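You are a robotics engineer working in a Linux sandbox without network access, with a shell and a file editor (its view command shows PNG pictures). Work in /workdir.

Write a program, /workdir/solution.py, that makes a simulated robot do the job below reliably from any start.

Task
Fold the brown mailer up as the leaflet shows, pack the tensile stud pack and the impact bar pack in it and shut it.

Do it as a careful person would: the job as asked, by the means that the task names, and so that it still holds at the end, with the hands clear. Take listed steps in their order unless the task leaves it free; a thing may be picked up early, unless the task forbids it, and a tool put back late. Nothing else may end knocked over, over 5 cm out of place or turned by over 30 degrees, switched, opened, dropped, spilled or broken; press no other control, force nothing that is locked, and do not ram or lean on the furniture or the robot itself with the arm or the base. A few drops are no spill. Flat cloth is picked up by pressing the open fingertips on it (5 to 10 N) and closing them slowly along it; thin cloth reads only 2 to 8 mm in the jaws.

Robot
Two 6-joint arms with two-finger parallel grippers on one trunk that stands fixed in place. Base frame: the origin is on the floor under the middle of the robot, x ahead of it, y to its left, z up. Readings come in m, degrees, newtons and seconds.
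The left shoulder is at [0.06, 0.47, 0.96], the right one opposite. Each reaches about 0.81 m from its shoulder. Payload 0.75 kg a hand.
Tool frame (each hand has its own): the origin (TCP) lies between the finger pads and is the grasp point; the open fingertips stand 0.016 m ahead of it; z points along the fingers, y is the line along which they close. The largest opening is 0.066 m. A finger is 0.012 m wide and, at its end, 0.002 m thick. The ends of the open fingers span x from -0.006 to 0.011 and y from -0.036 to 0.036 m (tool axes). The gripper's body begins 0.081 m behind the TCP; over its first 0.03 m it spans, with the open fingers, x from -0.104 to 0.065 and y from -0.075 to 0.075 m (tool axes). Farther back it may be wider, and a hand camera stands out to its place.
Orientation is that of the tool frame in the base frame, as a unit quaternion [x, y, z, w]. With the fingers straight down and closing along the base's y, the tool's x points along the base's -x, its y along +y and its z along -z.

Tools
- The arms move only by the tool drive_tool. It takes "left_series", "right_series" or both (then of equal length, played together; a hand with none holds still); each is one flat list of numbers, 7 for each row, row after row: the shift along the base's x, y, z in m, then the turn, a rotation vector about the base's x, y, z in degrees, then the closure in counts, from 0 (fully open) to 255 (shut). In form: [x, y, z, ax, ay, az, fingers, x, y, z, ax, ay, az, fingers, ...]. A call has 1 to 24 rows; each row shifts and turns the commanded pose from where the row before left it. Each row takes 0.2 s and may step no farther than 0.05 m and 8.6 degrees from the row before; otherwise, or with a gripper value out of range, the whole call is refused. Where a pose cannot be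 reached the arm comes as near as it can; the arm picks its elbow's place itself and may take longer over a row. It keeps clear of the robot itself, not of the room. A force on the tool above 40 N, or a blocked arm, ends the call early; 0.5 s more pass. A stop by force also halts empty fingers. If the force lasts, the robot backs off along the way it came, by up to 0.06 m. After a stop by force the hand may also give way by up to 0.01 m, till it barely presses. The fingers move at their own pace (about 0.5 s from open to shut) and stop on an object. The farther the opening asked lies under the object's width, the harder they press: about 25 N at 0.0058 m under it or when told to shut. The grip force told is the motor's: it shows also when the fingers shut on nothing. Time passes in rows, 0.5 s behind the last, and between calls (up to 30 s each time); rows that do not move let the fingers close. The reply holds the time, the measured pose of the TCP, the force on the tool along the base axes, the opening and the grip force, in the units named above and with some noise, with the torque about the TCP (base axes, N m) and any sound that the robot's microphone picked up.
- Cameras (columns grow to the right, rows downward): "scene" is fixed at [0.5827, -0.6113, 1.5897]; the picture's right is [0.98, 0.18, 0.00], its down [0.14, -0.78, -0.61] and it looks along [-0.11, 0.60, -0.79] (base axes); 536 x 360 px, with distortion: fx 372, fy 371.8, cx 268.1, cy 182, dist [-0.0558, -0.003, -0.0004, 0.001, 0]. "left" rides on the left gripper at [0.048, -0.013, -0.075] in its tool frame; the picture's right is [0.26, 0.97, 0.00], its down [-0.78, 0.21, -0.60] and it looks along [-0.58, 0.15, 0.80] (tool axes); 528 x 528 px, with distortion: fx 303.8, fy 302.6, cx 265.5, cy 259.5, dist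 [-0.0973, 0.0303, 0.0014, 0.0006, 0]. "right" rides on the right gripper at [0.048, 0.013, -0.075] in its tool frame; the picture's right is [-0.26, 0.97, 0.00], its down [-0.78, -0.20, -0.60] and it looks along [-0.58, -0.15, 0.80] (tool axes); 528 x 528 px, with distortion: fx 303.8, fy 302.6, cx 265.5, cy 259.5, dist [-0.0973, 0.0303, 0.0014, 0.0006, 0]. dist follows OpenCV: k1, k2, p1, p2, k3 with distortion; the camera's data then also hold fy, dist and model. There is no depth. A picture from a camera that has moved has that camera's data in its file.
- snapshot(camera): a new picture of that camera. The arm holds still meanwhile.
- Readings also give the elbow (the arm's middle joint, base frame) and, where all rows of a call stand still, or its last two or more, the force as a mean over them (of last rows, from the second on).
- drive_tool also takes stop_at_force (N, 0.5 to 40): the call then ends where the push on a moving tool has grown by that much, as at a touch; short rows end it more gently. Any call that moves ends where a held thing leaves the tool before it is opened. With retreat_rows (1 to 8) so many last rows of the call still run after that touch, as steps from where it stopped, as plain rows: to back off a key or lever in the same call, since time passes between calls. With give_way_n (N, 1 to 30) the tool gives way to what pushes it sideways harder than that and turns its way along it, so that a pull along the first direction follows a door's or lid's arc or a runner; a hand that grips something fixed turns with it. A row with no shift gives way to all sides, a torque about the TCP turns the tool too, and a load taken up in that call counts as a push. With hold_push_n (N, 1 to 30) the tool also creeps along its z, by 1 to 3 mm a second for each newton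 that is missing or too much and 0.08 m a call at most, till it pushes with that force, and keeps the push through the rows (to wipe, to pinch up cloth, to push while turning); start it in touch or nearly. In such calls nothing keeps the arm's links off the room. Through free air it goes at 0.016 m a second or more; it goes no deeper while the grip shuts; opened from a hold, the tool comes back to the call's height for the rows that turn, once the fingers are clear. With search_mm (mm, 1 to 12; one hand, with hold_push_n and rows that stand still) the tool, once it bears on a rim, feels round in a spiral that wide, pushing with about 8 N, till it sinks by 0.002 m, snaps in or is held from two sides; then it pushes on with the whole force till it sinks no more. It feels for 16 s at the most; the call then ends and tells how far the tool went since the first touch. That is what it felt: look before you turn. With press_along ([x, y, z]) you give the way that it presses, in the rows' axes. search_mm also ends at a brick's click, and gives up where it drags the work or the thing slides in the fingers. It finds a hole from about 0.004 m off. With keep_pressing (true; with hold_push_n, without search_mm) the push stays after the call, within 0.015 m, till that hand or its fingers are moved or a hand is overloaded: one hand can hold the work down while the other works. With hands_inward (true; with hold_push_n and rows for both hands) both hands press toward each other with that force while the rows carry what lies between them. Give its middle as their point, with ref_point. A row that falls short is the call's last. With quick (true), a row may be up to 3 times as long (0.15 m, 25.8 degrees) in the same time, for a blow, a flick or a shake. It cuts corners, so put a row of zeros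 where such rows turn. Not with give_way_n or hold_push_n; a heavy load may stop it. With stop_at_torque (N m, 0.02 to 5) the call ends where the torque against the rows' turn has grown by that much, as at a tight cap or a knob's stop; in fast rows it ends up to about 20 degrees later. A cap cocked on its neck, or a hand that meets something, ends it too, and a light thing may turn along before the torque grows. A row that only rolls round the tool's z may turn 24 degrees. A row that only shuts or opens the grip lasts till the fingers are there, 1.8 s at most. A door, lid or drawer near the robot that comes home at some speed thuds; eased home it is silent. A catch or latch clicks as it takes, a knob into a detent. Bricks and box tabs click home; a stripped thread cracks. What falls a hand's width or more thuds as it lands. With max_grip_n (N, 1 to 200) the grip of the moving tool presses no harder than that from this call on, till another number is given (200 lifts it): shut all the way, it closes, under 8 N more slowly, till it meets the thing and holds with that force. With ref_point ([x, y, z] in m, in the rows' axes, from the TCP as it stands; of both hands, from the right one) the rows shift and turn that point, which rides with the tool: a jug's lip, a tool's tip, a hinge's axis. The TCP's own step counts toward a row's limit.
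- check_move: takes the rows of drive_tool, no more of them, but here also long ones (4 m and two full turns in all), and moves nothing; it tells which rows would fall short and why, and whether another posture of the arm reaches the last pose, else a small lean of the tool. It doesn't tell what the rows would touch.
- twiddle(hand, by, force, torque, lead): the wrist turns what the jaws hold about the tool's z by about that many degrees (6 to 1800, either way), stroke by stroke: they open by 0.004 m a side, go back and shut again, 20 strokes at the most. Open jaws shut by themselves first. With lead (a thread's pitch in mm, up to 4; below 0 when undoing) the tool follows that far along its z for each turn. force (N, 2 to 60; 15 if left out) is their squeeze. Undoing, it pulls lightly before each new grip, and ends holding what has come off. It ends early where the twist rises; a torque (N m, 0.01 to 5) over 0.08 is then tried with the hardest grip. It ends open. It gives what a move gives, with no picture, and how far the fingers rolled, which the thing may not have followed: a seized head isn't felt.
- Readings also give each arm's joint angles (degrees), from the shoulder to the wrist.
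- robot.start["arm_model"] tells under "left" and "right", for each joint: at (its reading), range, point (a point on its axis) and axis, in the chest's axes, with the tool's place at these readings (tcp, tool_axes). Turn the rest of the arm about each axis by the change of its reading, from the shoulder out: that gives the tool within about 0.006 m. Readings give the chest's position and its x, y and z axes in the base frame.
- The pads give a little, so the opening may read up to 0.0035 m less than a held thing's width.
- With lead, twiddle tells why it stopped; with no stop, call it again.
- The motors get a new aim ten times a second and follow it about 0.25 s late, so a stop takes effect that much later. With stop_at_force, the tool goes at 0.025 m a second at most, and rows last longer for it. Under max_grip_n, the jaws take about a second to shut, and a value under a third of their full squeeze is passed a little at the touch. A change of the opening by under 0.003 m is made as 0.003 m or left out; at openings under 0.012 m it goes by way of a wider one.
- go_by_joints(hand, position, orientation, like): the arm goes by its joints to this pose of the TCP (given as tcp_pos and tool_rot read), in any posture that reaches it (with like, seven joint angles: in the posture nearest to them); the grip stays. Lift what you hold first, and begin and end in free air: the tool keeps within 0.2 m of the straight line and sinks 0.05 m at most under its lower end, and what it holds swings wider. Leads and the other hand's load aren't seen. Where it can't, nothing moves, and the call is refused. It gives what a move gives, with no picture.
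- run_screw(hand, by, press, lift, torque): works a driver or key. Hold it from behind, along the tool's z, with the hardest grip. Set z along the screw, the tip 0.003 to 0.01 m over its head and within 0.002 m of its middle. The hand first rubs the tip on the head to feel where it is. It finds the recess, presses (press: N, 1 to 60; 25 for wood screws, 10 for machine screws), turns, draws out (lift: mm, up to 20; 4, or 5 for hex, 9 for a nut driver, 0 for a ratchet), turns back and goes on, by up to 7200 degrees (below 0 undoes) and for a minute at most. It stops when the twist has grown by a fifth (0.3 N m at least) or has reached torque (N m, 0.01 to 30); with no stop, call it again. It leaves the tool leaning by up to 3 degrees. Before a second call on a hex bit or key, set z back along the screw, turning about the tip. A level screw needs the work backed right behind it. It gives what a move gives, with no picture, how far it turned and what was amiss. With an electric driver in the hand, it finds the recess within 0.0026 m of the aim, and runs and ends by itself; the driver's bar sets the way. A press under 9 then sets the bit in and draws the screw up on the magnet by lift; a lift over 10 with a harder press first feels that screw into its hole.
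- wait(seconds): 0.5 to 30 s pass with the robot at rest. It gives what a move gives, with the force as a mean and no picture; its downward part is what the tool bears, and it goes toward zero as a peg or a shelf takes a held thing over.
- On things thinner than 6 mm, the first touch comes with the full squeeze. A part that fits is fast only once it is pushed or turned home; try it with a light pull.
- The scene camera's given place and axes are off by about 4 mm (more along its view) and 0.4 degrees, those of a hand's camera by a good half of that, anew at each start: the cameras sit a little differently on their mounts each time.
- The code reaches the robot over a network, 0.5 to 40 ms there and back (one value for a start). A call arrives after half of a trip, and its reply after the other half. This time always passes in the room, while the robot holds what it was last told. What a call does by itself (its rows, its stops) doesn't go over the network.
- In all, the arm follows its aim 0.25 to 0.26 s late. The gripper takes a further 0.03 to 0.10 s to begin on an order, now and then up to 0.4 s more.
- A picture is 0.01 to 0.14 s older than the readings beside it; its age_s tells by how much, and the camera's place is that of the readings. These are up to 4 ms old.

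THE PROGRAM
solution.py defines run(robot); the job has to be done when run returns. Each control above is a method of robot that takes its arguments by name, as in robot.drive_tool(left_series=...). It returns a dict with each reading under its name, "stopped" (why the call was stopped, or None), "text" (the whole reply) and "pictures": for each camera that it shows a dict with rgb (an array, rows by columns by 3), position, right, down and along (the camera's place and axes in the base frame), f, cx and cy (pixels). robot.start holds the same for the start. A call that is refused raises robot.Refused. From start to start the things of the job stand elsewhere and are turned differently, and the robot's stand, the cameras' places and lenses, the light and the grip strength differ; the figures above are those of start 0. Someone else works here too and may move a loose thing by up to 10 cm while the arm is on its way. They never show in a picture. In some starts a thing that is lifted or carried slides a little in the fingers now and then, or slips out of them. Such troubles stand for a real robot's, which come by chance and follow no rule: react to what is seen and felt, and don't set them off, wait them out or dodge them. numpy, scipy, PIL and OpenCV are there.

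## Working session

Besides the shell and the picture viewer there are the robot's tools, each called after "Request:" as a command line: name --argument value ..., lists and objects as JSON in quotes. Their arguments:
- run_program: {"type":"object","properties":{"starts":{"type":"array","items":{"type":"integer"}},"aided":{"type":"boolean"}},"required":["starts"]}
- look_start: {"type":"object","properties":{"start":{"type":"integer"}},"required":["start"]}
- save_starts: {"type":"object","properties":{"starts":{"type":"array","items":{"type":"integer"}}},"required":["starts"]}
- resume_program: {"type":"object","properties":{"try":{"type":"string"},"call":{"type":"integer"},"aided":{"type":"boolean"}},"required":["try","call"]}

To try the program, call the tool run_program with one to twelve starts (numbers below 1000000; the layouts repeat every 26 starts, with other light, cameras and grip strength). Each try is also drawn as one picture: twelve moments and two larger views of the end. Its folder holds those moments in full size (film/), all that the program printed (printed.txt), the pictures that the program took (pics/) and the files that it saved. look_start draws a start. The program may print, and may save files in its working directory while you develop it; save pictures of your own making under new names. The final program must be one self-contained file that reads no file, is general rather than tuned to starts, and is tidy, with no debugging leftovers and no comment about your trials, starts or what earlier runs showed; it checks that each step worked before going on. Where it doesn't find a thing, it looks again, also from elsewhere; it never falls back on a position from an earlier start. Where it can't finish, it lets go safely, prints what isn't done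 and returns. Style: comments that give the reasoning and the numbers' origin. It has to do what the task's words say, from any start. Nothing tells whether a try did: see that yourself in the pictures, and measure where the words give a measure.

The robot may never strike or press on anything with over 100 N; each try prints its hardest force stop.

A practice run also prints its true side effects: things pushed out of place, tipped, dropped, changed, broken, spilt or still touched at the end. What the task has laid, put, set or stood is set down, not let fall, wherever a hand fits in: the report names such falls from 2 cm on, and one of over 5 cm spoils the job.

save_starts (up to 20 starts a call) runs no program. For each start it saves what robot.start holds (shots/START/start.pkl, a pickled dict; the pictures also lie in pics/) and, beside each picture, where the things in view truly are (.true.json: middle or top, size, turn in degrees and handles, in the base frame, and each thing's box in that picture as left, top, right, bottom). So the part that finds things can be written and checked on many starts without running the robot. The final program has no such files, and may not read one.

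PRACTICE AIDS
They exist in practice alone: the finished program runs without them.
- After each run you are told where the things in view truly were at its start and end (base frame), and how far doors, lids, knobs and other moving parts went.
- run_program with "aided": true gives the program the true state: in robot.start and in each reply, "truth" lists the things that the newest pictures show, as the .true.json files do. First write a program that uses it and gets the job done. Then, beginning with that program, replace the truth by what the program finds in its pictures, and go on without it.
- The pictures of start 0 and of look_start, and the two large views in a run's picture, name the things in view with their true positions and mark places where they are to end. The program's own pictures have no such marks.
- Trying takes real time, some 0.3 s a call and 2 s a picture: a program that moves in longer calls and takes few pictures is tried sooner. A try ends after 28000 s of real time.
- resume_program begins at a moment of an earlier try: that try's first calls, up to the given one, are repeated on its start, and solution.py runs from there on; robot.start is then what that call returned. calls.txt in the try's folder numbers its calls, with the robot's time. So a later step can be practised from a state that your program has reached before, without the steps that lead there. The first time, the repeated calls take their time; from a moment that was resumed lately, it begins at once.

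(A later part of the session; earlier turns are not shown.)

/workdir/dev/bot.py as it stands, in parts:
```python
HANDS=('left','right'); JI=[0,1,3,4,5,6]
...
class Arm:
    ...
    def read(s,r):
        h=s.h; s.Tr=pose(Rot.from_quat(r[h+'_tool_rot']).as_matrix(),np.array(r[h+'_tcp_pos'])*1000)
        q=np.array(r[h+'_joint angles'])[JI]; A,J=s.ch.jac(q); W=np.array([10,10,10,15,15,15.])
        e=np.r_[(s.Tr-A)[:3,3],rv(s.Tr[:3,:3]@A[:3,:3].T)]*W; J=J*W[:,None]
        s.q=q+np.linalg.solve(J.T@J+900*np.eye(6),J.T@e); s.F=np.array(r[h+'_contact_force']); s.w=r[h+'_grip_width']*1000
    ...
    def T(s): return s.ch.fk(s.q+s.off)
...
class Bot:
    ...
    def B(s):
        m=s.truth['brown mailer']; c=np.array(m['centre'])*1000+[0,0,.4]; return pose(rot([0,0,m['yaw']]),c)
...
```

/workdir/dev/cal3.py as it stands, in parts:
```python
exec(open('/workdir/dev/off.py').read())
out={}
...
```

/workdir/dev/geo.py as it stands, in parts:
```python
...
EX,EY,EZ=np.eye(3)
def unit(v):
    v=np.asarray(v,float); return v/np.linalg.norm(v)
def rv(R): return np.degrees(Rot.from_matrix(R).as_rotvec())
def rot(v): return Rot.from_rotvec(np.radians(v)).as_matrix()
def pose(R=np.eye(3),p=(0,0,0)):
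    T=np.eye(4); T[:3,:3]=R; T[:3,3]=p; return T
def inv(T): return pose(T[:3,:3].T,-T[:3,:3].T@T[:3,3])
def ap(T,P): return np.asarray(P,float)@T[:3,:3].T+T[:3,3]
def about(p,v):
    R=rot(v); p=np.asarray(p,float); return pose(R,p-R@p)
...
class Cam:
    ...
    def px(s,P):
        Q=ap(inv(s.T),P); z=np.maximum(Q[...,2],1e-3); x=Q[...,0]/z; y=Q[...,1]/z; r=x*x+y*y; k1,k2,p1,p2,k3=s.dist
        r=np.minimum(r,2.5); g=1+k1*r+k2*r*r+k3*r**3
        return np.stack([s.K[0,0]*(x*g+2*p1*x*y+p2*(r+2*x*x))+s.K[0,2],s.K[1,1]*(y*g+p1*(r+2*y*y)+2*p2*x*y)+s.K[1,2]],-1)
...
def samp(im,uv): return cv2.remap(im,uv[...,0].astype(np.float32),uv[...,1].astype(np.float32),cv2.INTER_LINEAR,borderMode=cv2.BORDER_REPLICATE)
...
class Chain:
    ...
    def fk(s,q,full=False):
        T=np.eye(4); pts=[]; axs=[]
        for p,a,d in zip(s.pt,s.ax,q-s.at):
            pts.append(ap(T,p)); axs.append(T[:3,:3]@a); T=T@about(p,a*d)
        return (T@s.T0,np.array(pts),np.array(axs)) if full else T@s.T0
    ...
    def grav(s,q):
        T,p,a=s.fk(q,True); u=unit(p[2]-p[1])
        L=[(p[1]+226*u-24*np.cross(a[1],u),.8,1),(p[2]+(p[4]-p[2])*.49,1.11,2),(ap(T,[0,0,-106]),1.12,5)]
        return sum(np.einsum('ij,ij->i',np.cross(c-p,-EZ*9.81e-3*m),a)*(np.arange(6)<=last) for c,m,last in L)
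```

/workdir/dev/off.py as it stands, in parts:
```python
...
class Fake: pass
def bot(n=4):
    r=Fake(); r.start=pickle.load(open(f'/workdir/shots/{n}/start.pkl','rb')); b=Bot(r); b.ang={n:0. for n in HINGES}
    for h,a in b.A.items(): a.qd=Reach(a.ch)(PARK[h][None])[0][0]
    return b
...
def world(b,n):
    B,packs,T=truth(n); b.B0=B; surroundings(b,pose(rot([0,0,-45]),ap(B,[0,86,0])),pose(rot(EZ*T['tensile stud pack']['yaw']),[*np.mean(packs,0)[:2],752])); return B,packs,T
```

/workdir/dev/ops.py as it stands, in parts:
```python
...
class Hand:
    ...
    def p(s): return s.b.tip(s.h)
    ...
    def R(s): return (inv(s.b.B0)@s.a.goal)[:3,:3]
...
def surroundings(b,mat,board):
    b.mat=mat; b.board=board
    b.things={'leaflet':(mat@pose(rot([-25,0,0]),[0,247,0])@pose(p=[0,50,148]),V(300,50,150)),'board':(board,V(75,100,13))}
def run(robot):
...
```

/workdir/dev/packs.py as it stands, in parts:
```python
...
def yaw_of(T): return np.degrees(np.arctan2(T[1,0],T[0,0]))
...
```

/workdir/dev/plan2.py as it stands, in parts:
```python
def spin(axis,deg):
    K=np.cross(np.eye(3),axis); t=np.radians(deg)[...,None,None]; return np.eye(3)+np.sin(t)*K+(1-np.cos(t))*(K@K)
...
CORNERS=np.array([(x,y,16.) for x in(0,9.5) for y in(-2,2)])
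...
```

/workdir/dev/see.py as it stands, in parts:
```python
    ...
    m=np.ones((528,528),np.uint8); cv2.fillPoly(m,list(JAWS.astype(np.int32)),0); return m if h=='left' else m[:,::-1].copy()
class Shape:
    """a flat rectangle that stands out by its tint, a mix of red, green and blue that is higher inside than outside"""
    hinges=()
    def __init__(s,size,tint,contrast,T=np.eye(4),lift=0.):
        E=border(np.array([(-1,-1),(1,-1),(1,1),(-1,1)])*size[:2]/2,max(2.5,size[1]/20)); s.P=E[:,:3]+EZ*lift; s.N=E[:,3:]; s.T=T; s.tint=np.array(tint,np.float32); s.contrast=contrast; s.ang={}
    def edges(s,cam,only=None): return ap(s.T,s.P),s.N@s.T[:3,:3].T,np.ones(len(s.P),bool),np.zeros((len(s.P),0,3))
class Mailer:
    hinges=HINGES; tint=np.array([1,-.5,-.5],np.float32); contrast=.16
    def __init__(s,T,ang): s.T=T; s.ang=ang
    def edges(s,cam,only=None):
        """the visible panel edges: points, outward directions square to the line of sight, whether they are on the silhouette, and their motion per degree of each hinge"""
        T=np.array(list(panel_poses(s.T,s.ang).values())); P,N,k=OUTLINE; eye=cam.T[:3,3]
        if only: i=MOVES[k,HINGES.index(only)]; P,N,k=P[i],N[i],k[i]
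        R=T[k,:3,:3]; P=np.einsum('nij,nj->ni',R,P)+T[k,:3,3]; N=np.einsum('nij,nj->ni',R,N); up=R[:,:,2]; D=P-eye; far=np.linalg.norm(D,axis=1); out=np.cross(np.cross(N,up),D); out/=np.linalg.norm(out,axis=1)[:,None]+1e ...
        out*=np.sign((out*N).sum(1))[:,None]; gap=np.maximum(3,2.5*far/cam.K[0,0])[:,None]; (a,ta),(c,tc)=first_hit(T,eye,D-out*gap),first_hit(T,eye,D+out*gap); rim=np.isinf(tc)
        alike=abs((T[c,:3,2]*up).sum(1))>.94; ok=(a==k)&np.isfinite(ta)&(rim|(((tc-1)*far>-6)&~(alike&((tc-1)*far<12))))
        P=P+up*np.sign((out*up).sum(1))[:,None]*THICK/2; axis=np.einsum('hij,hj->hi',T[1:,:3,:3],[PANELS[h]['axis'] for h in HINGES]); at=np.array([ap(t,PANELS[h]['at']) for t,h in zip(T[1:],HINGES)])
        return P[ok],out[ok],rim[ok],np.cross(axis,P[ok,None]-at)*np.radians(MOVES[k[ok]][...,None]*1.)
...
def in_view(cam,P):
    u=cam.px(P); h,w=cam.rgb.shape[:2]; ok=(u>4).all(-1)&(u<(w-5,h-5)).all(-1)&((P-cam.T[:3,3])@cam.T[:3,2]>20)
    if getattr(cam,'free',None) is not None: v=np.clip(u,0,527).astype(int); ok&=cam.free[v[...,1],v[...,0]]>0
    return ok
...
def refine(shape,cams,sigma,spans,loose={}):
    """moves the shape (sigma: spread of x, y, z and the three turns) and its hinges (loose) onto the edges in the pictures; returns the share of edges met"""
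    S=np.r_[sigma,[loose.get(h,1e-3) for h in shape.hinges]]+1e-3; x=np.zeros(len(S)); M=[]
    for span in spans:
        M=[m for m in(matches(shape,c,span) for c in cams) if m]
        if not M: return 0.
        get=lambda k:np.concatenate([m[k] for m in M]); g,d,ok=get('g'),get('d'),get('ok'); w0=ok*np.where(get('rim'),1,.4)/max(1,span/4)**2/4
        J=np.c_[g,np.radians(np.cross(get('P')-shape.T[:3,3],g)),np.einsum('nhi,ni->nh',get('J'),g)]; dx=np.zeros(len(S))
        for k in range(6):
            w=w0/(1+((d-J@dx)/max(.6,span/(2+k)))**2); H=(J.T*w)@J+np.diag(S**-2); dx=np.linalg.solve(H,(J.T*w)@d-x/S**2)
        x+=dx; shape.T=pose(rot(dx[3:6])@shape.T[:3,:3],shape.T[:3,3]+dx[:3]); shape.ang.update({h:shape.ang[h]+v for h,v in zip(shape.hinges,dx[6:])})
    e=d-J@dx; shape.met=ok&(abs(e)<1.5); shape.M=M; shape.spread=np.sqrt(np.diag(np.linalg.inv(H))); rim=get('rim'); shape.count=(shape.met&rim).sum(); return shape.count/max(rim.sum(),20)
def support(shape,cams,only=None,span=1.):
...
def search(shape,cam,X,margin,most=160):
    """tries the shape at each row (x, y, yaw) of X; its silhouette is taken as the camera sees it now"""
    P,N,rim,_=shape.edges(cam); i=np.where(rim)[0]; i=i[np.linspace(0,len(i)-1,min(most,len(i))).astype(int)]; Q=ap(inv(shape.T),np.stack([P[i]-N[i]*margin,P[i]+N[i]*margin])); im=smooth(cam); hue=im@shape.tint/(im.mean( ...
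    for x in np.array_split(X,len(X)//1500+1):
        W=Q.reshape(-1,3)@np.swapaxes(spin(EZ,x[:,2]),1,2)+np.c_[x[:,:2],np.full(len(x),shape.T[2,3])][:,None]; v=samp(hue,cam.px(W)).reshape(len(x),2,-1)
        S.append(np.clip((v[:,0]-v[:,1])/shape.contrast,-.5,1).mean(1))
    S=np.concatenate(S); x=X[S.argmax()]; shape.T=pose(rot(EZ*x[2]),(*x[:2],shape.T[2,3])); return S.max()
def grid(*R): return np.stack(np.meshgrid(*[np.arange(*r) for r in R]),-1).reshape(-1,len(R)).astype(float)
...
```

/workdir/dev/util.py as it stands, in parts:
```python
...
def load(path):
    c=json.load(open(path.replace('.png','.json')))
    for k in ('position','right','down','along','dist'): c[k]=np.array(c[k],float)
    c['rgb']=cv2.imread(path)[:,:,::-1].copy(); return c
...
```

View /workdir/view/m.png

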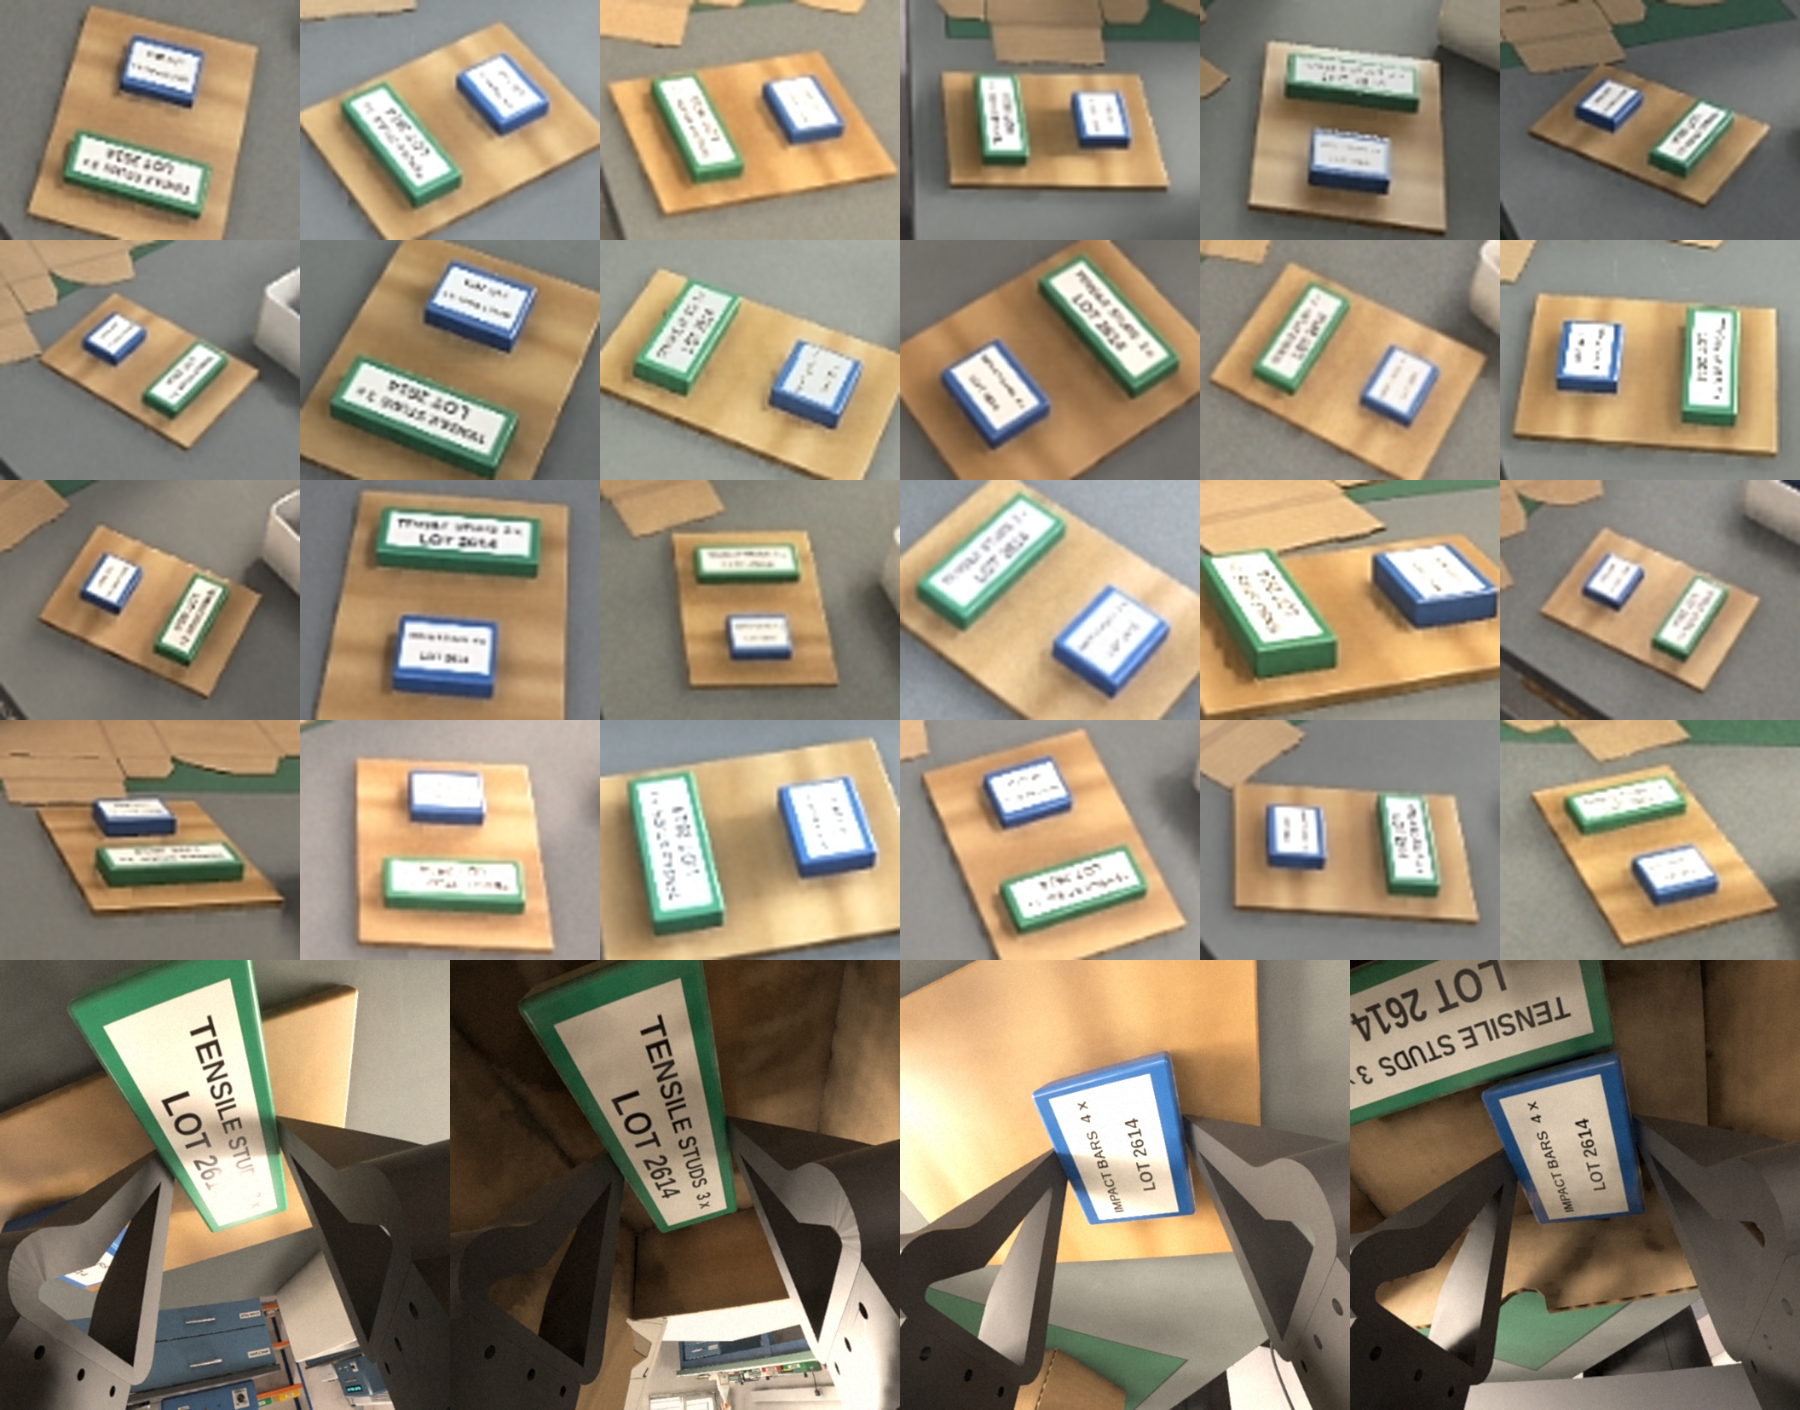

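```bash
cd /workdir
python3 - <<'E'
import re
s=open('/workdir/dev/off.py').read()
s=s.replace("surroundings(b,pose(rot([0,0,-45]),ap(B,[0,86,0])),","surroundings(b,pickle.load(open('/workdir/dev/mats.pkl','rb'))[n%26],")
open('/workdir/dev/off.py','w').write(s)
s=open('/workdir/dev/ops.py').read()
s=s.replace("[0,247,0]","[0,216,0]")
open('/workdir/dev/ops.py','w').write(s)
E
cat > /tmp/t5.py <<'E'
exec(open('/workdir/dev/off.py').read()); exec(open('/workdir/dev/see.py').read())
def finger_mask(cam,w):
    """the pixels that the hand's own fingers leave free"""
    m=np.ones(cam.rgb.shape[:2],np.uint8); E=np.array([(x,y,z) for z,xs,t in((17,(-1,10.5),3),(-12,(-13,18),14),(-48,(-28,28),28),(-75,(-28,28),28)) for x in xs for y in(-1,t)])
    P=(E[:,None,None]+(E-E[:,None])[:,:,None]*np.linspace(0,1,9)[:,None]).reshape(-1,3)+EY*w/2
    for sy in(1,-1):
        Q=ap(inv(cam.HE),P*(1,sy,1)); Q=Q[Q[:,2]>.5*np.hypot(Q[:,0],Q[:,1])]; cv2.fillConvexPoly(m,cv2.convexHull(cam.px(ap(cam.T,Q)).astype(np.int32)),0)
    return cv2.erode(m,np.ones((15,15),np.uint8))
ims=[]
for n,h in((4,'left'),(8,'right')):
    st=pickle.load(open(f'/workdir/shots/{n}/start.pkl','rb')); b=bot(n); c=Cam(st['pictures'][h]); c.HE=b.A[h].HE; m=finger_mask(c,66); im=c.rgb[...,::-1].copy(); im[m==0,2]=160; ims.append(im)
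for k,w in((428,43),(455,49)):
    j=json.load(open(f'/workdir/runs/078_start4/pics/{k}_right.json')); j['rgb']=cv2.imread(f'/workdir/runs/078_start4/pics/{k}_right.png')[...,::-1]; c=Cam(j); c.HE=bot(4).R.HE;  m=finger_mask(c,w); im=c.rgb[...,::-1].copy(); im[m==0,2]=160; ims.append(im)
cv2.imwrite('/workdir/view/m.png',np.hstack(ims)[::1,::1])
E
python3 /tmp/t5.py
```

```text
(no output)
```

View /workdir/view/m.png

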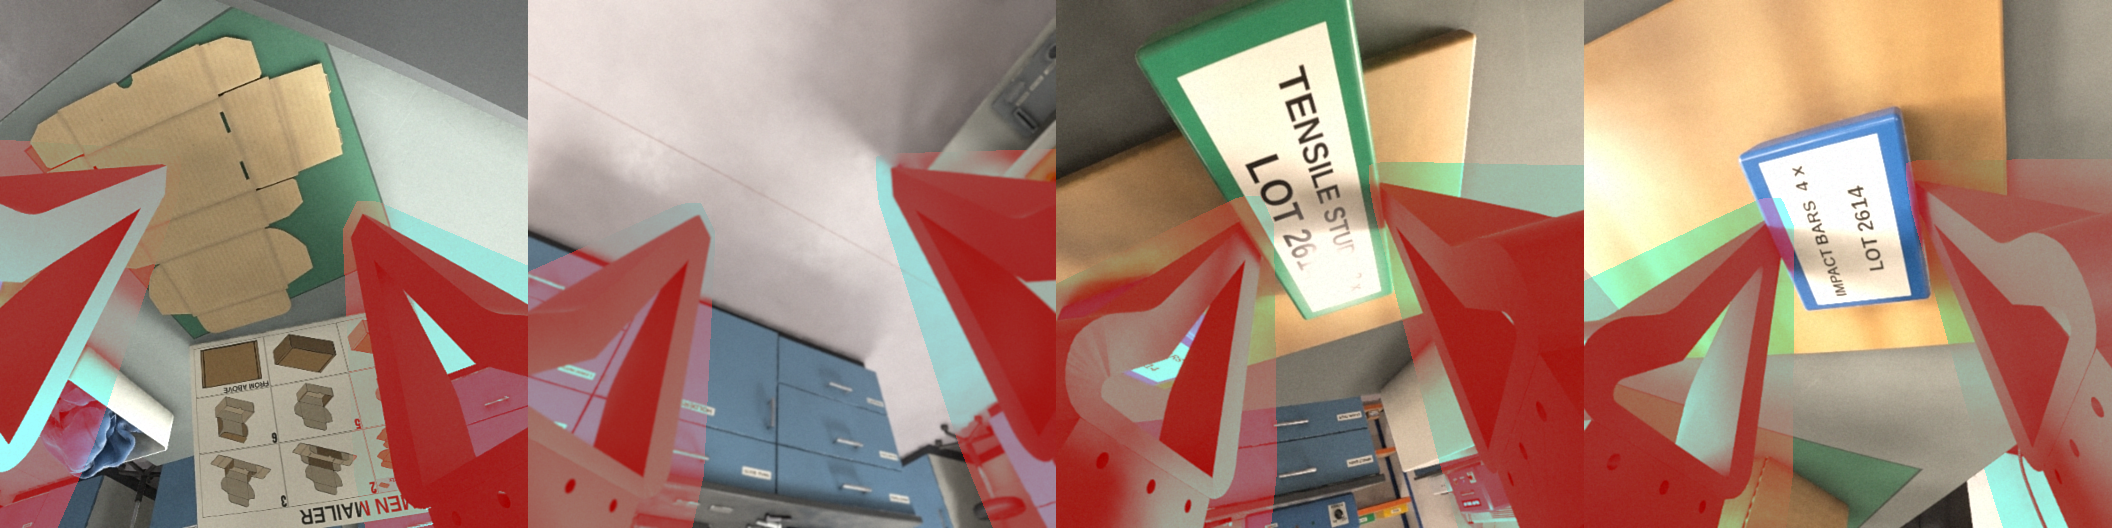

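```bash
cd /workdir; python3 - <<'E'
s=open('dev/see.py').read()
a=s.index("JAWS="); b=s.index("class Shape")
s=s[:a]+'''def finger_mask(cam,mount,w):
    """the pixels that the hand's own fingers leave free"""
    m=np.ones((528,528),np.uint8); E=np.array([(x,y,z) for z,xs,t in((17,(-1,10.5),3),(-12,(-13,16),14),(-48,(-28,24),28),(-75,(-28,24),28)) for x in xs for y in(-1,t)])
    P=(E[:,None,None]+(E-E[:,None])[:,:,None]*np.linspace(0,1,9)[:,None]).reshape(-1,3)+EY*w/2
    for sy in(1,-1):
        Q=ap(inv(mount),P*(1,sy,1)); Q=Q[Q[:,2]>.5*np.hypot(Q[:,0],Q[:,1])]; cv2.fillConvexPoly(m,cv2.convexHull(cam.px(ap(cam.T,Q)).astype(np.int32)),0)
    return cv2.erode(m,np.ones((15,15),np.uint8))
'''+s[b:]
s=s.replace("shape.spread=np.sqrt(np.diag(np.linalg.inv(H)));","shape.cov=np.linalg.inv(H); shape.spread=np.sqrt(np.diag(shape.cov));")
s=s.replace("""        W=Q.reshape(-1,3)@np.swapaxes(spin(EZ,x[:,2]),1,2)+np.c_[x[:,:2],np.full(len(x),shape.T[2,3])][:,None]; v=samp(hue,cam.px(W)).reshape(len(x),2,-1)
        S.append(np.clip((v[:,0]-v[:,1])/shape.contrast,-.5,1).mean(1))""","""        W=Q.reshape(-1,3)@np.swapaxes(spin(EZ,x[:,2]),1,2)+np.c_[x[:,:2],np.full(len(x),shape.T[2,3])][:,None]; v=samp(hue,cam.px(W)).reshape(len(x),2,-1); ok=in_view(cam,W).reshape(len(x),2,-1).all(1)
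        S.append((np.clip((v[:,0]-v[:,1])/shape.contrast-shape.neutral*abs(v[:,0])/shape.contrast,-.5,1)*ok).mean(1))""")
s=s.replace("""    hinges=()
    def __init__(s,size,tint,contrast,T=np.eye(4),lift=0.):""","""    hinges=()
    def __init__(s,size,tint,contrast,T=np.eye(4),lift=0.,neutral=0.):
        s.neutral=neutral""").replace("contrast=.16\n","contrast=.16; neutral=0.\n")
s+='''def flat_blank(T): return Mailer(T.copy(),dict.fromkeys(HINGES,0.))
def near(T,xy,step,turn,dturn): return grid((-xy,xy+.1,step),(-xy,xy+.1,step),(-turn,turn+.1,dturn))+(*T[:2,3],yaw_of(T))
def sight_blank(cam,B):
    """the flat blank as a camera of uncertain pose sees it"""
    M=flat_blank(B); search(M,cam,near(B,64,8,9,3),7,100); share=refine(M,[cam],(20,20,20,4,4,4),(14,9,6,4,3,2,2)); M.cam=cam
    return M if share>.6 and M.count>60 else None
SIGMA=np.r_[1,1,1,3,3,3,2.5,2.5,2.5,.25,.25,.25]
def calibrate(arms,views,B,zs=3.):
    """joint offsets and camera mounts of both arms, and the blank's pose, that agree best with all the views"""
    W=[np.linalg.inv(np.linalg.cholesky(M.cov[:6,:6]+np.diag([.4,.4,.4,.1,.1,.1])**2)) for h,M in views]
    def unpack(x): return {h:(v[:6],pose(rot(v[9:]),v[6:9])) for h,v in zip(HANDS,(x[:12],x[12:24]))},pose(rot(EZ*x[27])@B[:3,:3],B[:3,3]+x[24:27])
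    def misfit(x):
        A,X=unpack(x); out=[]
        for (h,M),w in zip(views,W):
            a=arms[h]; T=M.cam.T@inv(a.ch.fk(M.cam.q+A[h][0])@A[h][1]@a.HE)@X; out.append(w@np.r_[(T-M.T)[:3,3],rv(T[:3,:3]@M.T[:3,:3].T)])
        return np.r_[np.concatenate(out),x/np.r_[SIGMA,SIGMA,30,30,zs,3]]
    x=least_squares(misfit,np.zeros(28),loss='soft_l1',f_scale=2.).x; return *unpack(x),np.linalg.norm(misfit(x)[:-28].reshape(-1,6),axis=1)
'''
open('dev/see.py','w').write(s)
E
cat > /tmp/t6.py <<'E'
exec(open('/workdir/dev/off.py').read()); exec(open('/workdir/dev/see.py').read())
run=sys.argv[1]; D,C,B,AM,HE,B1=pickle.load(open(f'/workdir/runs/{run}/data.pkl','rb')); A={}
for h in HANDS: A[h]=Fake(); A[h].ch=Chain(AM[h]); A[h].HE=HE[h]
B2=pose(rot(EZ*2)@B[:3,:3],B[:3,3]+[20,-15,0]); views=[]; t=time.time()
for h,v,sg,w in D:
    c=Cam.__new__(Cam); vars(c).update(v); c.T=A[h].ch.fk(c.q)@HE[h]; c.free=finger_mask(c,HE[h],66); M=sight_blank(c,B2)
    if M: views.append((h,M)); M.M=None
print(len(views),len(D),time.time()-t); rng=np.random.default_rng(0)
for zs,n in((.01,99),(5,99),(.01,10),(5,10),(.01,10),(5,10),(.01,7),(5,7)):
    if zs<1: V_=sum([[u[i] for i in rng.permutation(len(u))[:n]] for u in([v for v in views if v[0]==h] for h in HANDS)],[])
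    t=time.time(); X,Bf,e=calibrate(A,V_,B2,zs); o=[]
    for h in HANDS:
        z=np.array([[ap(A[h].ch.fk(q+X[h][0]),CORNERS)[:,2].min()-1.4-Bf[2,3] for q in Q] for hh,Q in C if hh==h]); o+=[h[0],z[:,0].mean().round(1),z[:,0].std().round(1),X[h][1][:3,3].round(1)]
    print(zs,n,'box',(Bf-B)[:3,3].round(1),round(yaw_of(Bf)-yaw_of(B),2),'e',np.median(e).round(1),e.max().round(1),*o,round(time.time()-t))
E
OMP_NUM_THREADS=1 python3 /tmp/t6.py 081_start19 > /tmp/a.txt 2>&1 & OMP_NUM_THREADS=1 python3 /tmp/t6.py 081_start14 > /tmp/b.txt 2>&1; wait; cat /tmp/a.txt /tmp/b.txt
```

```text
33 36 2.370570421218872
0.01 99 box [3.2 1.2 0. ] 0.03 e 2.7 21.9 l -0.1 0.4 [ 5.1 -1.2 -2.3] r -2.4 0.4 [-0.1 -1.  -0.2] 2
5 99 box [2.  1.1 3.7] -0.02 e 2.4 21.6 l -0.5 0.4 [ 5.2 -1.3 -2.9] r -2.8 0.4 [-0.  -1.1 -0.8] 2
0.01 10 box [2.7 0.6 0. ] 0.15 e 2.5 21.9 l -0.2 0.4 [ 5.  -1.4 -2.4] r -3.2 0.4 [-0.1 -0.7 -0.8] 1
5 10 box [1.7 0.5 3.1] 0.09 e 2.4 21.7 l -0.4 0.4 [ 5.  -1.4 -2.8] r -3.4 0.4 [-0.  -0.8 -1.2] 1
0.01 10 box [2.7 1.2 0. ] 0.03 e 2.2 22.2 l -0.1 0.4 [ 5.  -1.  -2.5] r -2.6 0.4 [-0.2 -0.5 -0.3] 1
5 10 box [2.  1.  2.1] -0.01 e 2.1 22.1 l -0.3 0.4 [ 5.1 -1.  -2.8] r -2.7 0.4 [-0.2 -0.5 -0.6] 1
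0.01 7 box [2.6 0.7 0. ] 0.03 e 2.0 22.5 l -0.4 0.4 [ 5.1 -1.6 -2.5] r -2.3 0.4 [-0.2 -0.1  0.1] 1
5 7 box [2.3 0.7 1.3] -0.01 e 1.9 22.4 l -0.4 0.4 [ 5.1 -1.6 -2.6] r -2.5 0.4 [-0.2 -0.2 -0.2] 1
36 36 2.3801207542419434
0.01 99 box [-3.5 -1.1  0. ] 0.15 e 1.2 2.8 l 0.3 0.5 [ 3.7 -0.8  0.6] r 0.4 0.7 [ 0.1 -1.3 -0.7] 2
5 99 box [-3.6 -1.1  0.4] 0.15 e 1.2 2.8 l 0.2 0.5 [ 3.7 -0.8  0.5] r 0.3 0.7 [ 0.1 -1.3 -0.7] 2
0.01 10 box [-3.4 -1.1 -0. ] 0.2 e 1.1 2.1 l 0.3 0.5 [ 3.7 -0.7  0.7] r 0.2 0.7 [-0.  -1.6 -0.8] 1
5 10 box [-3.4 -1.1 -0. ] 0.2 e 1.1 2.1 l 0.3 0.5 [ 3.7 -0.7  0.7] r 0.2 0.7 [-0.  -1.6 -0.8] 1
0.01 10 box [-3.4 -1.2  0. ] 0.14 e 1.1 2.7 l 0.7 0.5 [ 3.4 -0.9  1. ] r 0.4 0.7 [-0.1 -1.2 -0.6] 1
5 10 box [-3.5 -1.2  0.3] 0.14 e 1.1 2.7 l 0.7 0.5 [ 3.4 -0.9  0.9] r 0.4 0.7 [-0.1 -1.2 -0.6] 1
0.01 7 box [-3.3 -1.3  0. ] 0.23 e 0.8 1.9 l 0.4 0.5 [ 3.5 -0.7  0.8] r 0.4 0.7 [ 0.2 -1.5 -0.5] 1
5 7 box [-3.5 -1.3  0.4] 0.23 e 0.8 1.8 l 0.3 0.5 [ 3.5 -0.7  0.7] r 0.4 0.7 [ 0.2 -1.5 -0.6] 1
```

```bash
cd /workdir; cat > /tmp/t7.py <<'E'
exec(open('/tmp/t6.py').read().split('for zs,n')[0]); print(B[:3,3],yaw_of(B),B1[:3,3],yaw_of(B1))
X,Bf,e=calibrate(A,views,B2,.01); print({h:X[h][0].round(1) for h in X})
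for (h,M),ee in zip(views,e):
    a=A[h]; T=M.cam.T@inv(a.ch.fk(M.cam.q+X[h][0])@X[h][1]@a.HE)@Bf; print(h[0],M.cam.q.round(),M.count,(T-M.T)[:3,3].round(1),rv(T[:3,:3]@M.T[:3,:3].T).round(2),M.spread[:6].round(1),ee.round(1))
E
python3 /tmp/t7.py 081_start19
```

```text
33 36 2.3028743267059326
[299.   62.  741.4] -43.0 [297.   64.  742.4] -43.0
{'left': array([-1.2, -0.1, -0.3,  2.4,  0.5,  2. ]), 'right': array([-0.6, -0.1,  0. ,  1.9, -1. , -4.8])}
l [ 57.  46.  53.   2.  99. -19.] 106 [-0.5  0.4 -0. ] [-0.18 -0.15 -0.01] [0.5 0.5 0.8 0.5 0.4 0.2] 1.3
l [ 90.  50.  58. -40. 112. -48.] 235 [-0.1  0.3  0.5] [-0.43  0.03 -0.16] [0.4 0.4 0.7 0.1 0.2 0.1] 2.7
l [ 21.  26. 135.  83.  53. -57.] 144 [0.2 0.4 0.3] [-0.15  0.6  -0.21] [0.3 0.3 0.4 0.2 0.1 0.1] 4.6
l [ 51.  25.  98.   7.  51. 120.] 91 [0.2 0.1 0.8] [-0.36  0.24  0.02] [0.7 0.4 0.6 0.3 0.4 0.2] 2.2
l [ 41.  42.  55.  14. 105. -49.] 116 [-1.  -0.1 -0.6] [ 0.02 -0.18  0.12] [0.6 0.6 0.9 0.3 0.4 0.2] 1.6
l [ 70.  37.  83. -17.  83. -32.] 95 [0.  0.5 0.2] [-0.09  0.04 -0.09] [0.4 0.5 0.4 0.3 0.4 0.1] 1.2
l [ 65.  32.  94. -27.  71.  -1.] 158 [ 0.2 -0.   0.2] [-0.41  0.07 -0.04] [0.3 0.4 0.5 0.1 0.2 0.1] 3.3
l [ 85.  44.  63. -34.  90. 149.] 175 [-0.9 -0.   0.4] [-0.56  0.04 -0.05] [0.5 0.4 0.6 0.1 0.2 0.2] 3.4
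l [  67.   34.   71.  -25.   91. -157.] 105 [-0.6  0.4 -0.8] [-0.08 -0.11 -0.39] [1.6 0.9 1.9 0.7 0.5 0.4] 2.0
l [ 47.  49.  55.   8. 100. 150.] 95 [-1.3  1.4 -0.3] [-0.09  0.03 -0.3 ] [1.5 2.2 1.  0.6 0.5 0.7] 1.9
l [ 32.  48.  57.  17. 105. -29.] 162 [ 0.8  0.1 -0.2] [0.06 0.22 0.01] [0.3 0.3 0.3 0.2 0.2 0.1] 2.1
l [ 54.  10. 113.  -5.  48. -81.] 152 [0.4 0.4 0.8] [-0.06  0.2  -0.03] [0.3 0.2 0.5 0.3 0.2 0.1] 2.0
l [  52.   48.   52.   -9.   96. -159.] 110 [-0.   0.  -0.3] [ 0.03  0.14 -0.1 ] [0.7 0.4 1.7 0.6 0.2 0.2] 1.1
l [  47.   44.   60.   -1.   94. -134.] 108 [-0.   0.5  0.2] [-0.1   0.21  0.  ] [0.3 0.4 0.8 0.3 0.3 0.2] 1.3
l [ 60.  38.  78. -15.  77. -27.] 110 [-0.4 -0.  -0.5] [-0.44 -0.07 -0.05] [0.5 0.4 0.7 0.2 0.3 0.2] 2.2
l [ 21.  52.  54.  36. 113.  52.] 189 [ 0.1  0.6 -0.8] [ 0.15  0.38 -0.23] [0.4 0.3 0.4 0.2 0.2 0.1] 2.8
r [  53.   45.   53.    1.   74. -110.] 174 [ 0.  -1.2 -0.4] [0.33 0.07 0.05] [0.2 0.3 0.4 0.1 0.1 0.1] 3.1
r [  77.   39.   73.  -37.   47. -141.] 126 [-0.3 -0.2 -0. ] [0.9  0.03 0.17] [0.4 0.5 0.4 0.3 0.2 0.1] 3.5
r [ 51.  40.  56.  12.  61. 154.] 197 [ 0.2 -0.6 -0.2] [0.56 0.11 0.02] [0.3 0.3 0.5 0.2 0.3 0.1] 2.8
r [ 82.  46.  68. -52.  64. -43.] 179 [-0.2 -0.4  0.3] [0.74 0.37 0.18] [0.4 0.4 0.4 0.2 0.1 0.1] 4.0
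r [  33.   48.   66.   46.   75. -132.] 129 [13.9 13.1 -3.2] [-0.47  1.87  6.37] [1.  1.8 1.6 0.4 0.2 0.3] 21.9
r [ 48.  44.  70.  28.  61. 155.] 110 [-0.2 -0.9 -0.5] [0.33 0.04 0.  ] [0.3 0.3 0.4 0.2 0.3 0.1] 2.7
r [62. 40. 63. 13. 66. 89.] 147 [-0.5 -0.8 -0.9] [ 0.35 -0.23  0.19] [0.3 0.4 0.5 0.4 0.3 0.1] 2.3
r [ 43.  48.  65.  48.  59. 141.] 150 [-0.7 -0.4 -0.6] [0.31 0.06 0.03] [0.2 0.3 0.3 0.1 0.3 0.1] 2.9
r [46. 44. 62. 26. 70. -6.] 153 [ 0.2 -0.8  0.3] [0.36 0.23 0.12] [0.3 0.4 0.7 0.2 0.2 0.1] 2.7
r [59. 47. 50.  2. 76. 44.] 121 [-0.1 -0.6  0.2] [0.39 0.08 0.02] [0.5 0.6 1.  0.4 0.3 0.2] 1.4
r [  88.   48.   55.  -49.   74. -152.] 162 [ 0.1 -0.6  0.3] [0.67 0.18 0.14] [0.3 0.4 0.5 0.3 0.2 0.1] 2.5
r [  58.   36.   80.   -7.   47. -161.] 94 [ 0.2 -0.6  0.6] [ 0.63 -0.11  0.25] [0.5 0.5 0.6 0.3 0.4 0.2] 2.5
r [ 73.  35.  89. -28.  37. -27.] 154 [-0.7  0.   1.3] [0.47 0.36 0.08] [0.7 0.5 0.7 0.2 0.1 0.1] 4.9
r [  66.   31.   68.  -16.   71. -124.] 150 [ 0.2 -0.9 -0.2] [ 0.66 -0.43  0.16] [0.3 0.4 0.7 0.3 0.4 0.1] 2.6
r [56. 44. 59. 13. 68. 24.] 147 [-0.2 -0.3  0.1] [0.54 0.17 0.1 ] [0.4 0.4 0.6 0.2 0.2 0.1] 2.7
r [  42.   36.   95.   68.   33. -148.] 189 [ 0.6  0.8 -0.4] [0.43 0.24 0.46] [0.3 0.9 0.6 0.1 0.1 0.2] 4.0
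r [ 72.  40.  53. -10.  82.  45.] 197 [ 0.  -0.8  0.2] [0.72 0.34 0.05] [0.3 0.4 0.5 0.2 0.2 0.1] 3.2
```

```bash
cd /workdir; cat > /tmp/t8.py <<'E'
exec(open('/tmp/t6.py').read().split('for zs,n')[0])
def cal(views,S,zs=.01):
    W=[np.linalg.inv(np.linalg.cholesky(M.cov[:6,:6]+np.diag([.4,.4,.4,.1,.1,.1])**2)) for h,M in views]; n=len(S)
    def tool(h,v,q):
        ch=A[h].ch; T,p,a=ch.fk(q+v[:6]+v[17:23]*ch.grav(q),True); T=about(p[1],unit(p[2]-p[1])*v[15])@T if 1 else T
        return about(p[1],(v[12],v[13],0))@pose(p=EZ*v[14])@T@about((0,0,-150),(v[16],0,0))
    def misfit(x):
        X=pose(rot(EZ*x[-1])@B[:3,:3],B[:3,3]+x[-4:-1]); out=[]
        for (h,M),w in zip(views,W):
            v=x[:n] if h=='left' else x[n:2*n]; T=M.cam.T@inv(tool(h,v,M.cam.q)@pose(rot(v[9:12]),v[6:9])@A[h].HE)@X; out.append(w@np.r_[(T-M.T)[:3,3],rv(T[:3,:3]@M.T[:3,:3].T)])
        return np.r_[np.concatenate(out),x/np.r_[S,S,30,30,zs,3]]
    x=least_squares(misfit,np.zeros(2*n+4),loss='soft_l1',f_scale=2.).x; e=np.linalg.norm(misfit(x)[:6*len(views)].reshape(-1,6),axis=1); print('  e',np.median(e).round(2),'box',x[-4:])
    for h,v in zip(HANDS,(x[:n],x[n:2*n])):
        z=np.array([[ap(tool(h,v,q),CORNERS)[:,2].min()-1.4-B[2,3]-x[-2] for q in Q] for hh,Q in C if hh==h]); print('    ',h[0],'z',z.mean(0).round(1),z[:,0].std().round(1),'off',v[:6].round(1),'he',v[6:12].round(1),v[12:][S[12:]>.01].round(2))
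views=[v for v in views if np.linalg.norm(v[1].spread[:3])<2.5]
E_=1e-3
for name,S in dict(base=[E_]*11,tilt=[.5,.5,E_]+[E_]*8,tiltz=[.5,.5,4]+[E_]*8,roll=[E_]*3+[1]+[E_]*7,grav=[E_]*5+[E_,.3,.3,2,2,E_],all=[.5,.5,4,1,E_]+[E_,.3,.3,2,2,E_]).items():
    print(name); cal(views,np.r_[SIGMA,S])
E
OMP_NUM_THREADS=1 python3 /tmp/t8.py 081_start19 > /tmp/a.txt 2>&1 & OMP_NUM_THREADS=1 python3 /tmp/t8.py 081_start14 > /tmp/b.txt 2>&1; wait; cat /tmp/a.txt /tmp/b.txt
```

```text
33 36 2.489022731781006
base
  e 2.46 box [3.66 1.51 0.   0.07]
     l z [-0.2 -0.  -0.2] 0.4 off [-1.2 -0.1 -0.3  2.4  0.5  2. ] he [ 5.2 -1.2 -2.4 -0.1 -0.1 -0. ] []
     r z [-2.  -2.2 -2.2] 0.4 off [-0.6 -0.1  0.   1.9 -1.  -4.9] he [-0.1 -0.9  0.3  0.2  0.2 -0. ] []
tilt
  e 1.89 box [3.39 1.74 0.   0.17]
     l z [0.4 0.5 0.4] 0.4 off [-1.3 -0.4 -0.2  2.3  0.5  2. ] he [ 5.  -1.4 -2.2 -0.1 -0.1 -0. ] [-0.02  0.39]
     r z [-1.  -1.1 -1.1] 0.4 off [-0.7 -0.6  0.1  1.7 -1.  -5.1] he [-0.2 -1.   0.9  0.1  0.2 -0. ] [-0.03  0.59]
tiltz
  e 1.65 box [1.95 0.67 0.   0.08]
     l z [0.1 0.2 0.1] 0.4 off [-1.1 -0.4 -0.2  2.3  0.5  2.1] he [ 5.  -1.5 -2.5 -0.1 -0.1 -0. ] [-0.07  0.34 -1.38]
     r z [-2.  -2.1 -2.1] 0.4 off [-0.6 -1.3  0.6  1.7 -0.9 -5. ] he [-0.1 -1.2 -0.4  0.1  0.2 -0. ] [-0.04  0.59 -6.  ]
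roll
  e 2.43 box [3.94 1.52 0.   0.16]
     l z [-0.1  0.  -0.1] 0.4 off [-1.3 -0.1 -0.3  2.3  0.5  2. ] he [ 5.1 -1.2 -2.3 -0.1 -0.1 -0. ] [-0.07]
     r z [-2.1 -2.2 -2.2] 0.4 off [-0.9 -0.1 -0.   1.6 -1.  -5. ] he [ 0.1 -0.9  0.2  0.1  0.2 -0. ] [0.41]
grav
  e 2.42 box [2.45 1.82 0.   0.09]
     l z [0.3 0.4 0.3] 0.4 off [-1.1 -0.4 -0.1  2.4  0.3  2.1] he [ 5.  -1.1 -2.2 -0.  -0.1 -0. ] [ 0.01  0.05  0.24 -0.14]
     r z [-1.4 -1.5 -1.5] 0.4 off [-0.5 -0.5 -0.3  1.9 -1.1 -4.8] he [-0.1 -0.8  0.7  0.2  0.2 -0. ] [ 0.02  0.12  0.11 -0.22]
all
  e 1.33 box [0.28 0.52 0.   0.08]
     l z [-0.5 -0.3 -0.5] 0.4 off [-0.9 -0.9  0.1  2.4  0.4  2.2] he [ 5.  -1.4 -3.2 -0.1 -0.1 -0. ] [-0.11  0.34 -2.9   0.14  0.02  0.02  0.05 -0.22]
     r z [-2.6 -2.7 -2.8] 0.4 off [-0.5 -2.3  0.4  1.7 -1.  -4.9] he [-0.  -1.2 -1.2  0.   0.2 -0. ] [-0.09  0.57 -8.07  0.06  0.05  0.12 -0.07 -0.41]
36 36 2.5033085346221924
base
  e 1.19 box [-3.51 -1.1   0.    0.15]
     l z [0.3 0.3 0. ] 0.5 off [ 0.1 -0.  -0.   0.1  0.9  2.5] he [ 3.7 -0.8  0.6 -0.  -0.2 -0. ] []
     r z [ 0.4  0.2 -0.1] 0.7 off [-0.4 -0.1  0.4  0.7  1.1 -1.6] he [ 0.1 -1.3 -0.7 -0.1  0.1 -0. ] []
tilt
  e 1.11 box [-3.49 -0.91  0.    0.1 ]
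     l z [ 0.2  0.2 -0.1] 0.5 off [ 0.1  0.  -0.   0.1  0.9  2.5] he [ 3.7 -0.8  0.5 -0.  -0.2 -0. ] [-0.02 -0.01]
     r z [-0.4 -0.5 -0.8] 0.6 off [-0.4  0.3  0.3  0.8  1.1 -1.4] he [ 0.2 -1.2 -1.2 -0.2  0.1 -0. ] [ 0.07 -0.36]
tiltz
  e 1.07 box [-3.77 -1.22  0.    0.08]
     l z [ 0.2  0.2 -0.1] 0.5 off [ 0.2  0.  -0.   0.1  0.9  2.5] he [ 3.7 -0.8  0.5 -0.  -0.2 -0. ] [-0.02 -0.01 -0.09]
     r z [-0.6 -0.8 -1. ] 0.6 off [-0.4  0.1  0.4  0.8  1.1 -1.4] he [ 0.2 -1.2 -1.5 -0.2  0.1 -0. ] [ 0.08 -0.36 -1.4 ]
roll
  e 1.15 box [-3.57 -1.09  0.    0.14]
     l z [0.3 0.3 0. ] 0.5 off [ 0.2 -0.  -0.   0.1  0.9  2.5] he [ 3.7 -0.8  0.6 -0.  -0.2 -0. ] [0.02]
     r z [ 0.3  0.2 -0.1] 0.7 off [-0.4 -0.1  0.4  0.8  1.1 -1.6] he [ 0.  -1.3 -0.7 -0.1  0.1 -0. ] [-0.09]
grav
  e 1.18 box [-3.39 -1.08  0.    0.16]
     l z [ 0.2  0.2 -0. ] 0.5 off [ 0.1  0.  -0.   0.1  0.9  2.5] he [ 3.7 -0.8  0.6 -0.  -0.2 -0. ] [-0.   -0.   -0.02 -0.03]
     r z [-0.1 -0.3 -0.5] 0.7 off [-0.4 -0.2  0.3  0.7  1.1 -1.6] he [ 0.1 -1.3 -1.  -0.2  0.1 -0. ] [ 0.01 -0.   -0.09 -0.03]
all
  e 1.03 box [-4.06 -1.38  0.    0.07]
     l z [ 0.1  0.1 -0.1] 0.5 off [0.2 0.  0.  0.1 0.9 2.5] he [ 3.7 -0.8  0.4  0.  -0.2 -0. ] [-0.06 -0.03 -0.29  0.06  0.    0.01  0.02 -0.04]
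     r z [-0.8 -0.9 -1.2] 0.6 off [-0.4 -0.4  0.4  0.7  1.1 -1.4] he [ 0.3 -1.2 -1.6 -0.2  0.1 -0. ] [ 0.07 -0.39 -1.95  0.06  0.03  0.03 -0.01 -0.05]
```

```bash
cd /workdir; python3 - <<'E'
import json
for n in (19,14,4,8,0,1,2,3,10,11,16):
    T=json.load(open(f'/workdir/shots/{n}/pics/000_scene.true.json'))['things']
    print(n,[(t['name'][13:].replace('left ','L').replace('right ','R'),t['now']) for t in T if 'now' in t and abs(t['now'])>.05],[ (t['centre'],t['tilt'],t['foot_top_z']) for t in T if t['name']=='brown mailer'])
E
ls runs/081_start19/ runs/081_start19/pics | head -20; cat runs/081_start19/printed.txt | head
```

```text
19 [] [([0.299, 0.062, 0.741], 0, [0.74, 0.743])]
14 [] [([0.352, 0.089, 0.741], 0, [0.74, 0.743])]
4 [] [([0.371, 0.027, 0.741], 0, [0.74, 0.743])]
8 [] [([0.317, 0.075, 0.741], 0, [0.74, 0.743])]
0 [] [([0.348, 0.115, 0.741], 0, [0.74, 0.743])]
1 [] [([0.301, 0.149, 0.741], 0, [0.74, 0.743])]
2 [] [([0.339, 0.1, 0.741], 0, [0.74, 0.743])]
3 [] [([0.346, 0.182, 0.741], 0, [0.74, 0.743])]
10 [] [([0.34, 0.02, 0.741], 0, [0.74, 0.743])]
11 [] [([0.355, 0.146, 0.741], 0, [0.74, 0.743])]
16 [] [([0.27, 0.146, 0.741], 0, [0.74, 0.743])]
runs/081_start19/:
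calls.txt
data.pkl
film
film.png
log.txt
pics
printed.txt
solution.py

runs/081_start19/pics:
000_left.json
000_left.png
000_right.json
000_right.png
000_scene.json
000_scene.png
006_left.json
006_left.png
008_left.json
```

```bash
cd /workdir; cat > /tmp/t9.py <<'E'
exec(open('/tmp/t8.py').read().split('E_=1e-3')[0]); E_=1e-3
for h in HANDS:
  for name,S in dict(base=[E_]*11,tilt=[.5,.5,E_]+[E_]*8).items():
    for zs in(.01,5): print(h,name,zs); cal([v for v in views if v[0]==h],np.r_[SIGMA,S],zs)
E
OMP_NUM_THREADS=1 python3 /tmp/t9.py 081_start19 | awk '/^left/{k="l"} /^right/{k="r"} !/ z \[/ || $1==k'
```

```text
33 36 2.2934043407440186
left base 0.01
  e 1.54 box [-3.81 -4.26  0.   -0.43]
     l z [0.2 0.3 0.2] 0.3 off [-0.1 -0.1 -0.3  2.5  0.4  2.5] he [ 5.1 -1.1 -2.   0.  -0.1 -0. ] []
left base 5
  e 1.56 box [-3.85 -4.2   0.37 -0.43]
     l z [0.1 0.2 0.1] 0.3 off [-0.1 -0.1 -0.3  2.5  0.4  2.5] he [ 5.1 -1.1 -2.1  0.  -0.1 -0. ] []
left tilt 0.01
  e 0.92 box [-4.47 -4.79  0.   -0.56]
     l z [0.1 0.2 0.1] 0.3 off [-0.1  0.  -0.4  2.4  0.4  2.4] he [ 5.  -1.4 -2.3 -0.1 -0.1 -0. ] [-0.22  0.21]
left tilt 5
  e 0.92 box [-4.48 -4.76  0.19 -0.56]
     l z [0.  0.1 0. ] 0.3 off [-0.1  0.  -0.4  2.4  0.4  2.4] he [ 5.  -1.4 -2.4 -0.1 -0.1 -0. ] [-0.22  0.21]
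right base 0.01
  e 1.8 box [-0.13  7.85  0.   -0.01]
     r z [-0.8 -0.9 -0.9] 0.4 off [-0.  -0.  -0.5  1.9 -1.  -4.3] he [-0.4 -1.   2.2  0.   0.1 -0. ] []
right base 5
  e 1.84 box [-0.22  7.68  0.51 -0.01]
     r z [-0.9 -1.  -1. ] 0.4 off [-0.  -0.1 -0.4  1.9 -1.  -4.3] he [-0.3 -1.   2.   0.   0.1 -0. ] []
right tilt 0.01
  e 1.05 box [-0.91  7.74  0.    0.22]
     r z [-0.6 -0.7 -0.8] 0.4 off [-0.1 -0.1 -0.4  1.8 -1.  -4.6] he [-0.3 -1.1  2.1  0.   0.2 -0. ] [0.13 0.38]
right tilt 5
  e 1.03 box [-1.06  7.45  0.85  0.22]
     r z [-0.8 -0.9 -0.9] 0.4 off [-0.1 -0.2 -0.3  1.8 -1.  -4.6] he [-0.3 -1.2  1.9  0.   0.2 -0. ] [0.12 0.39]
```

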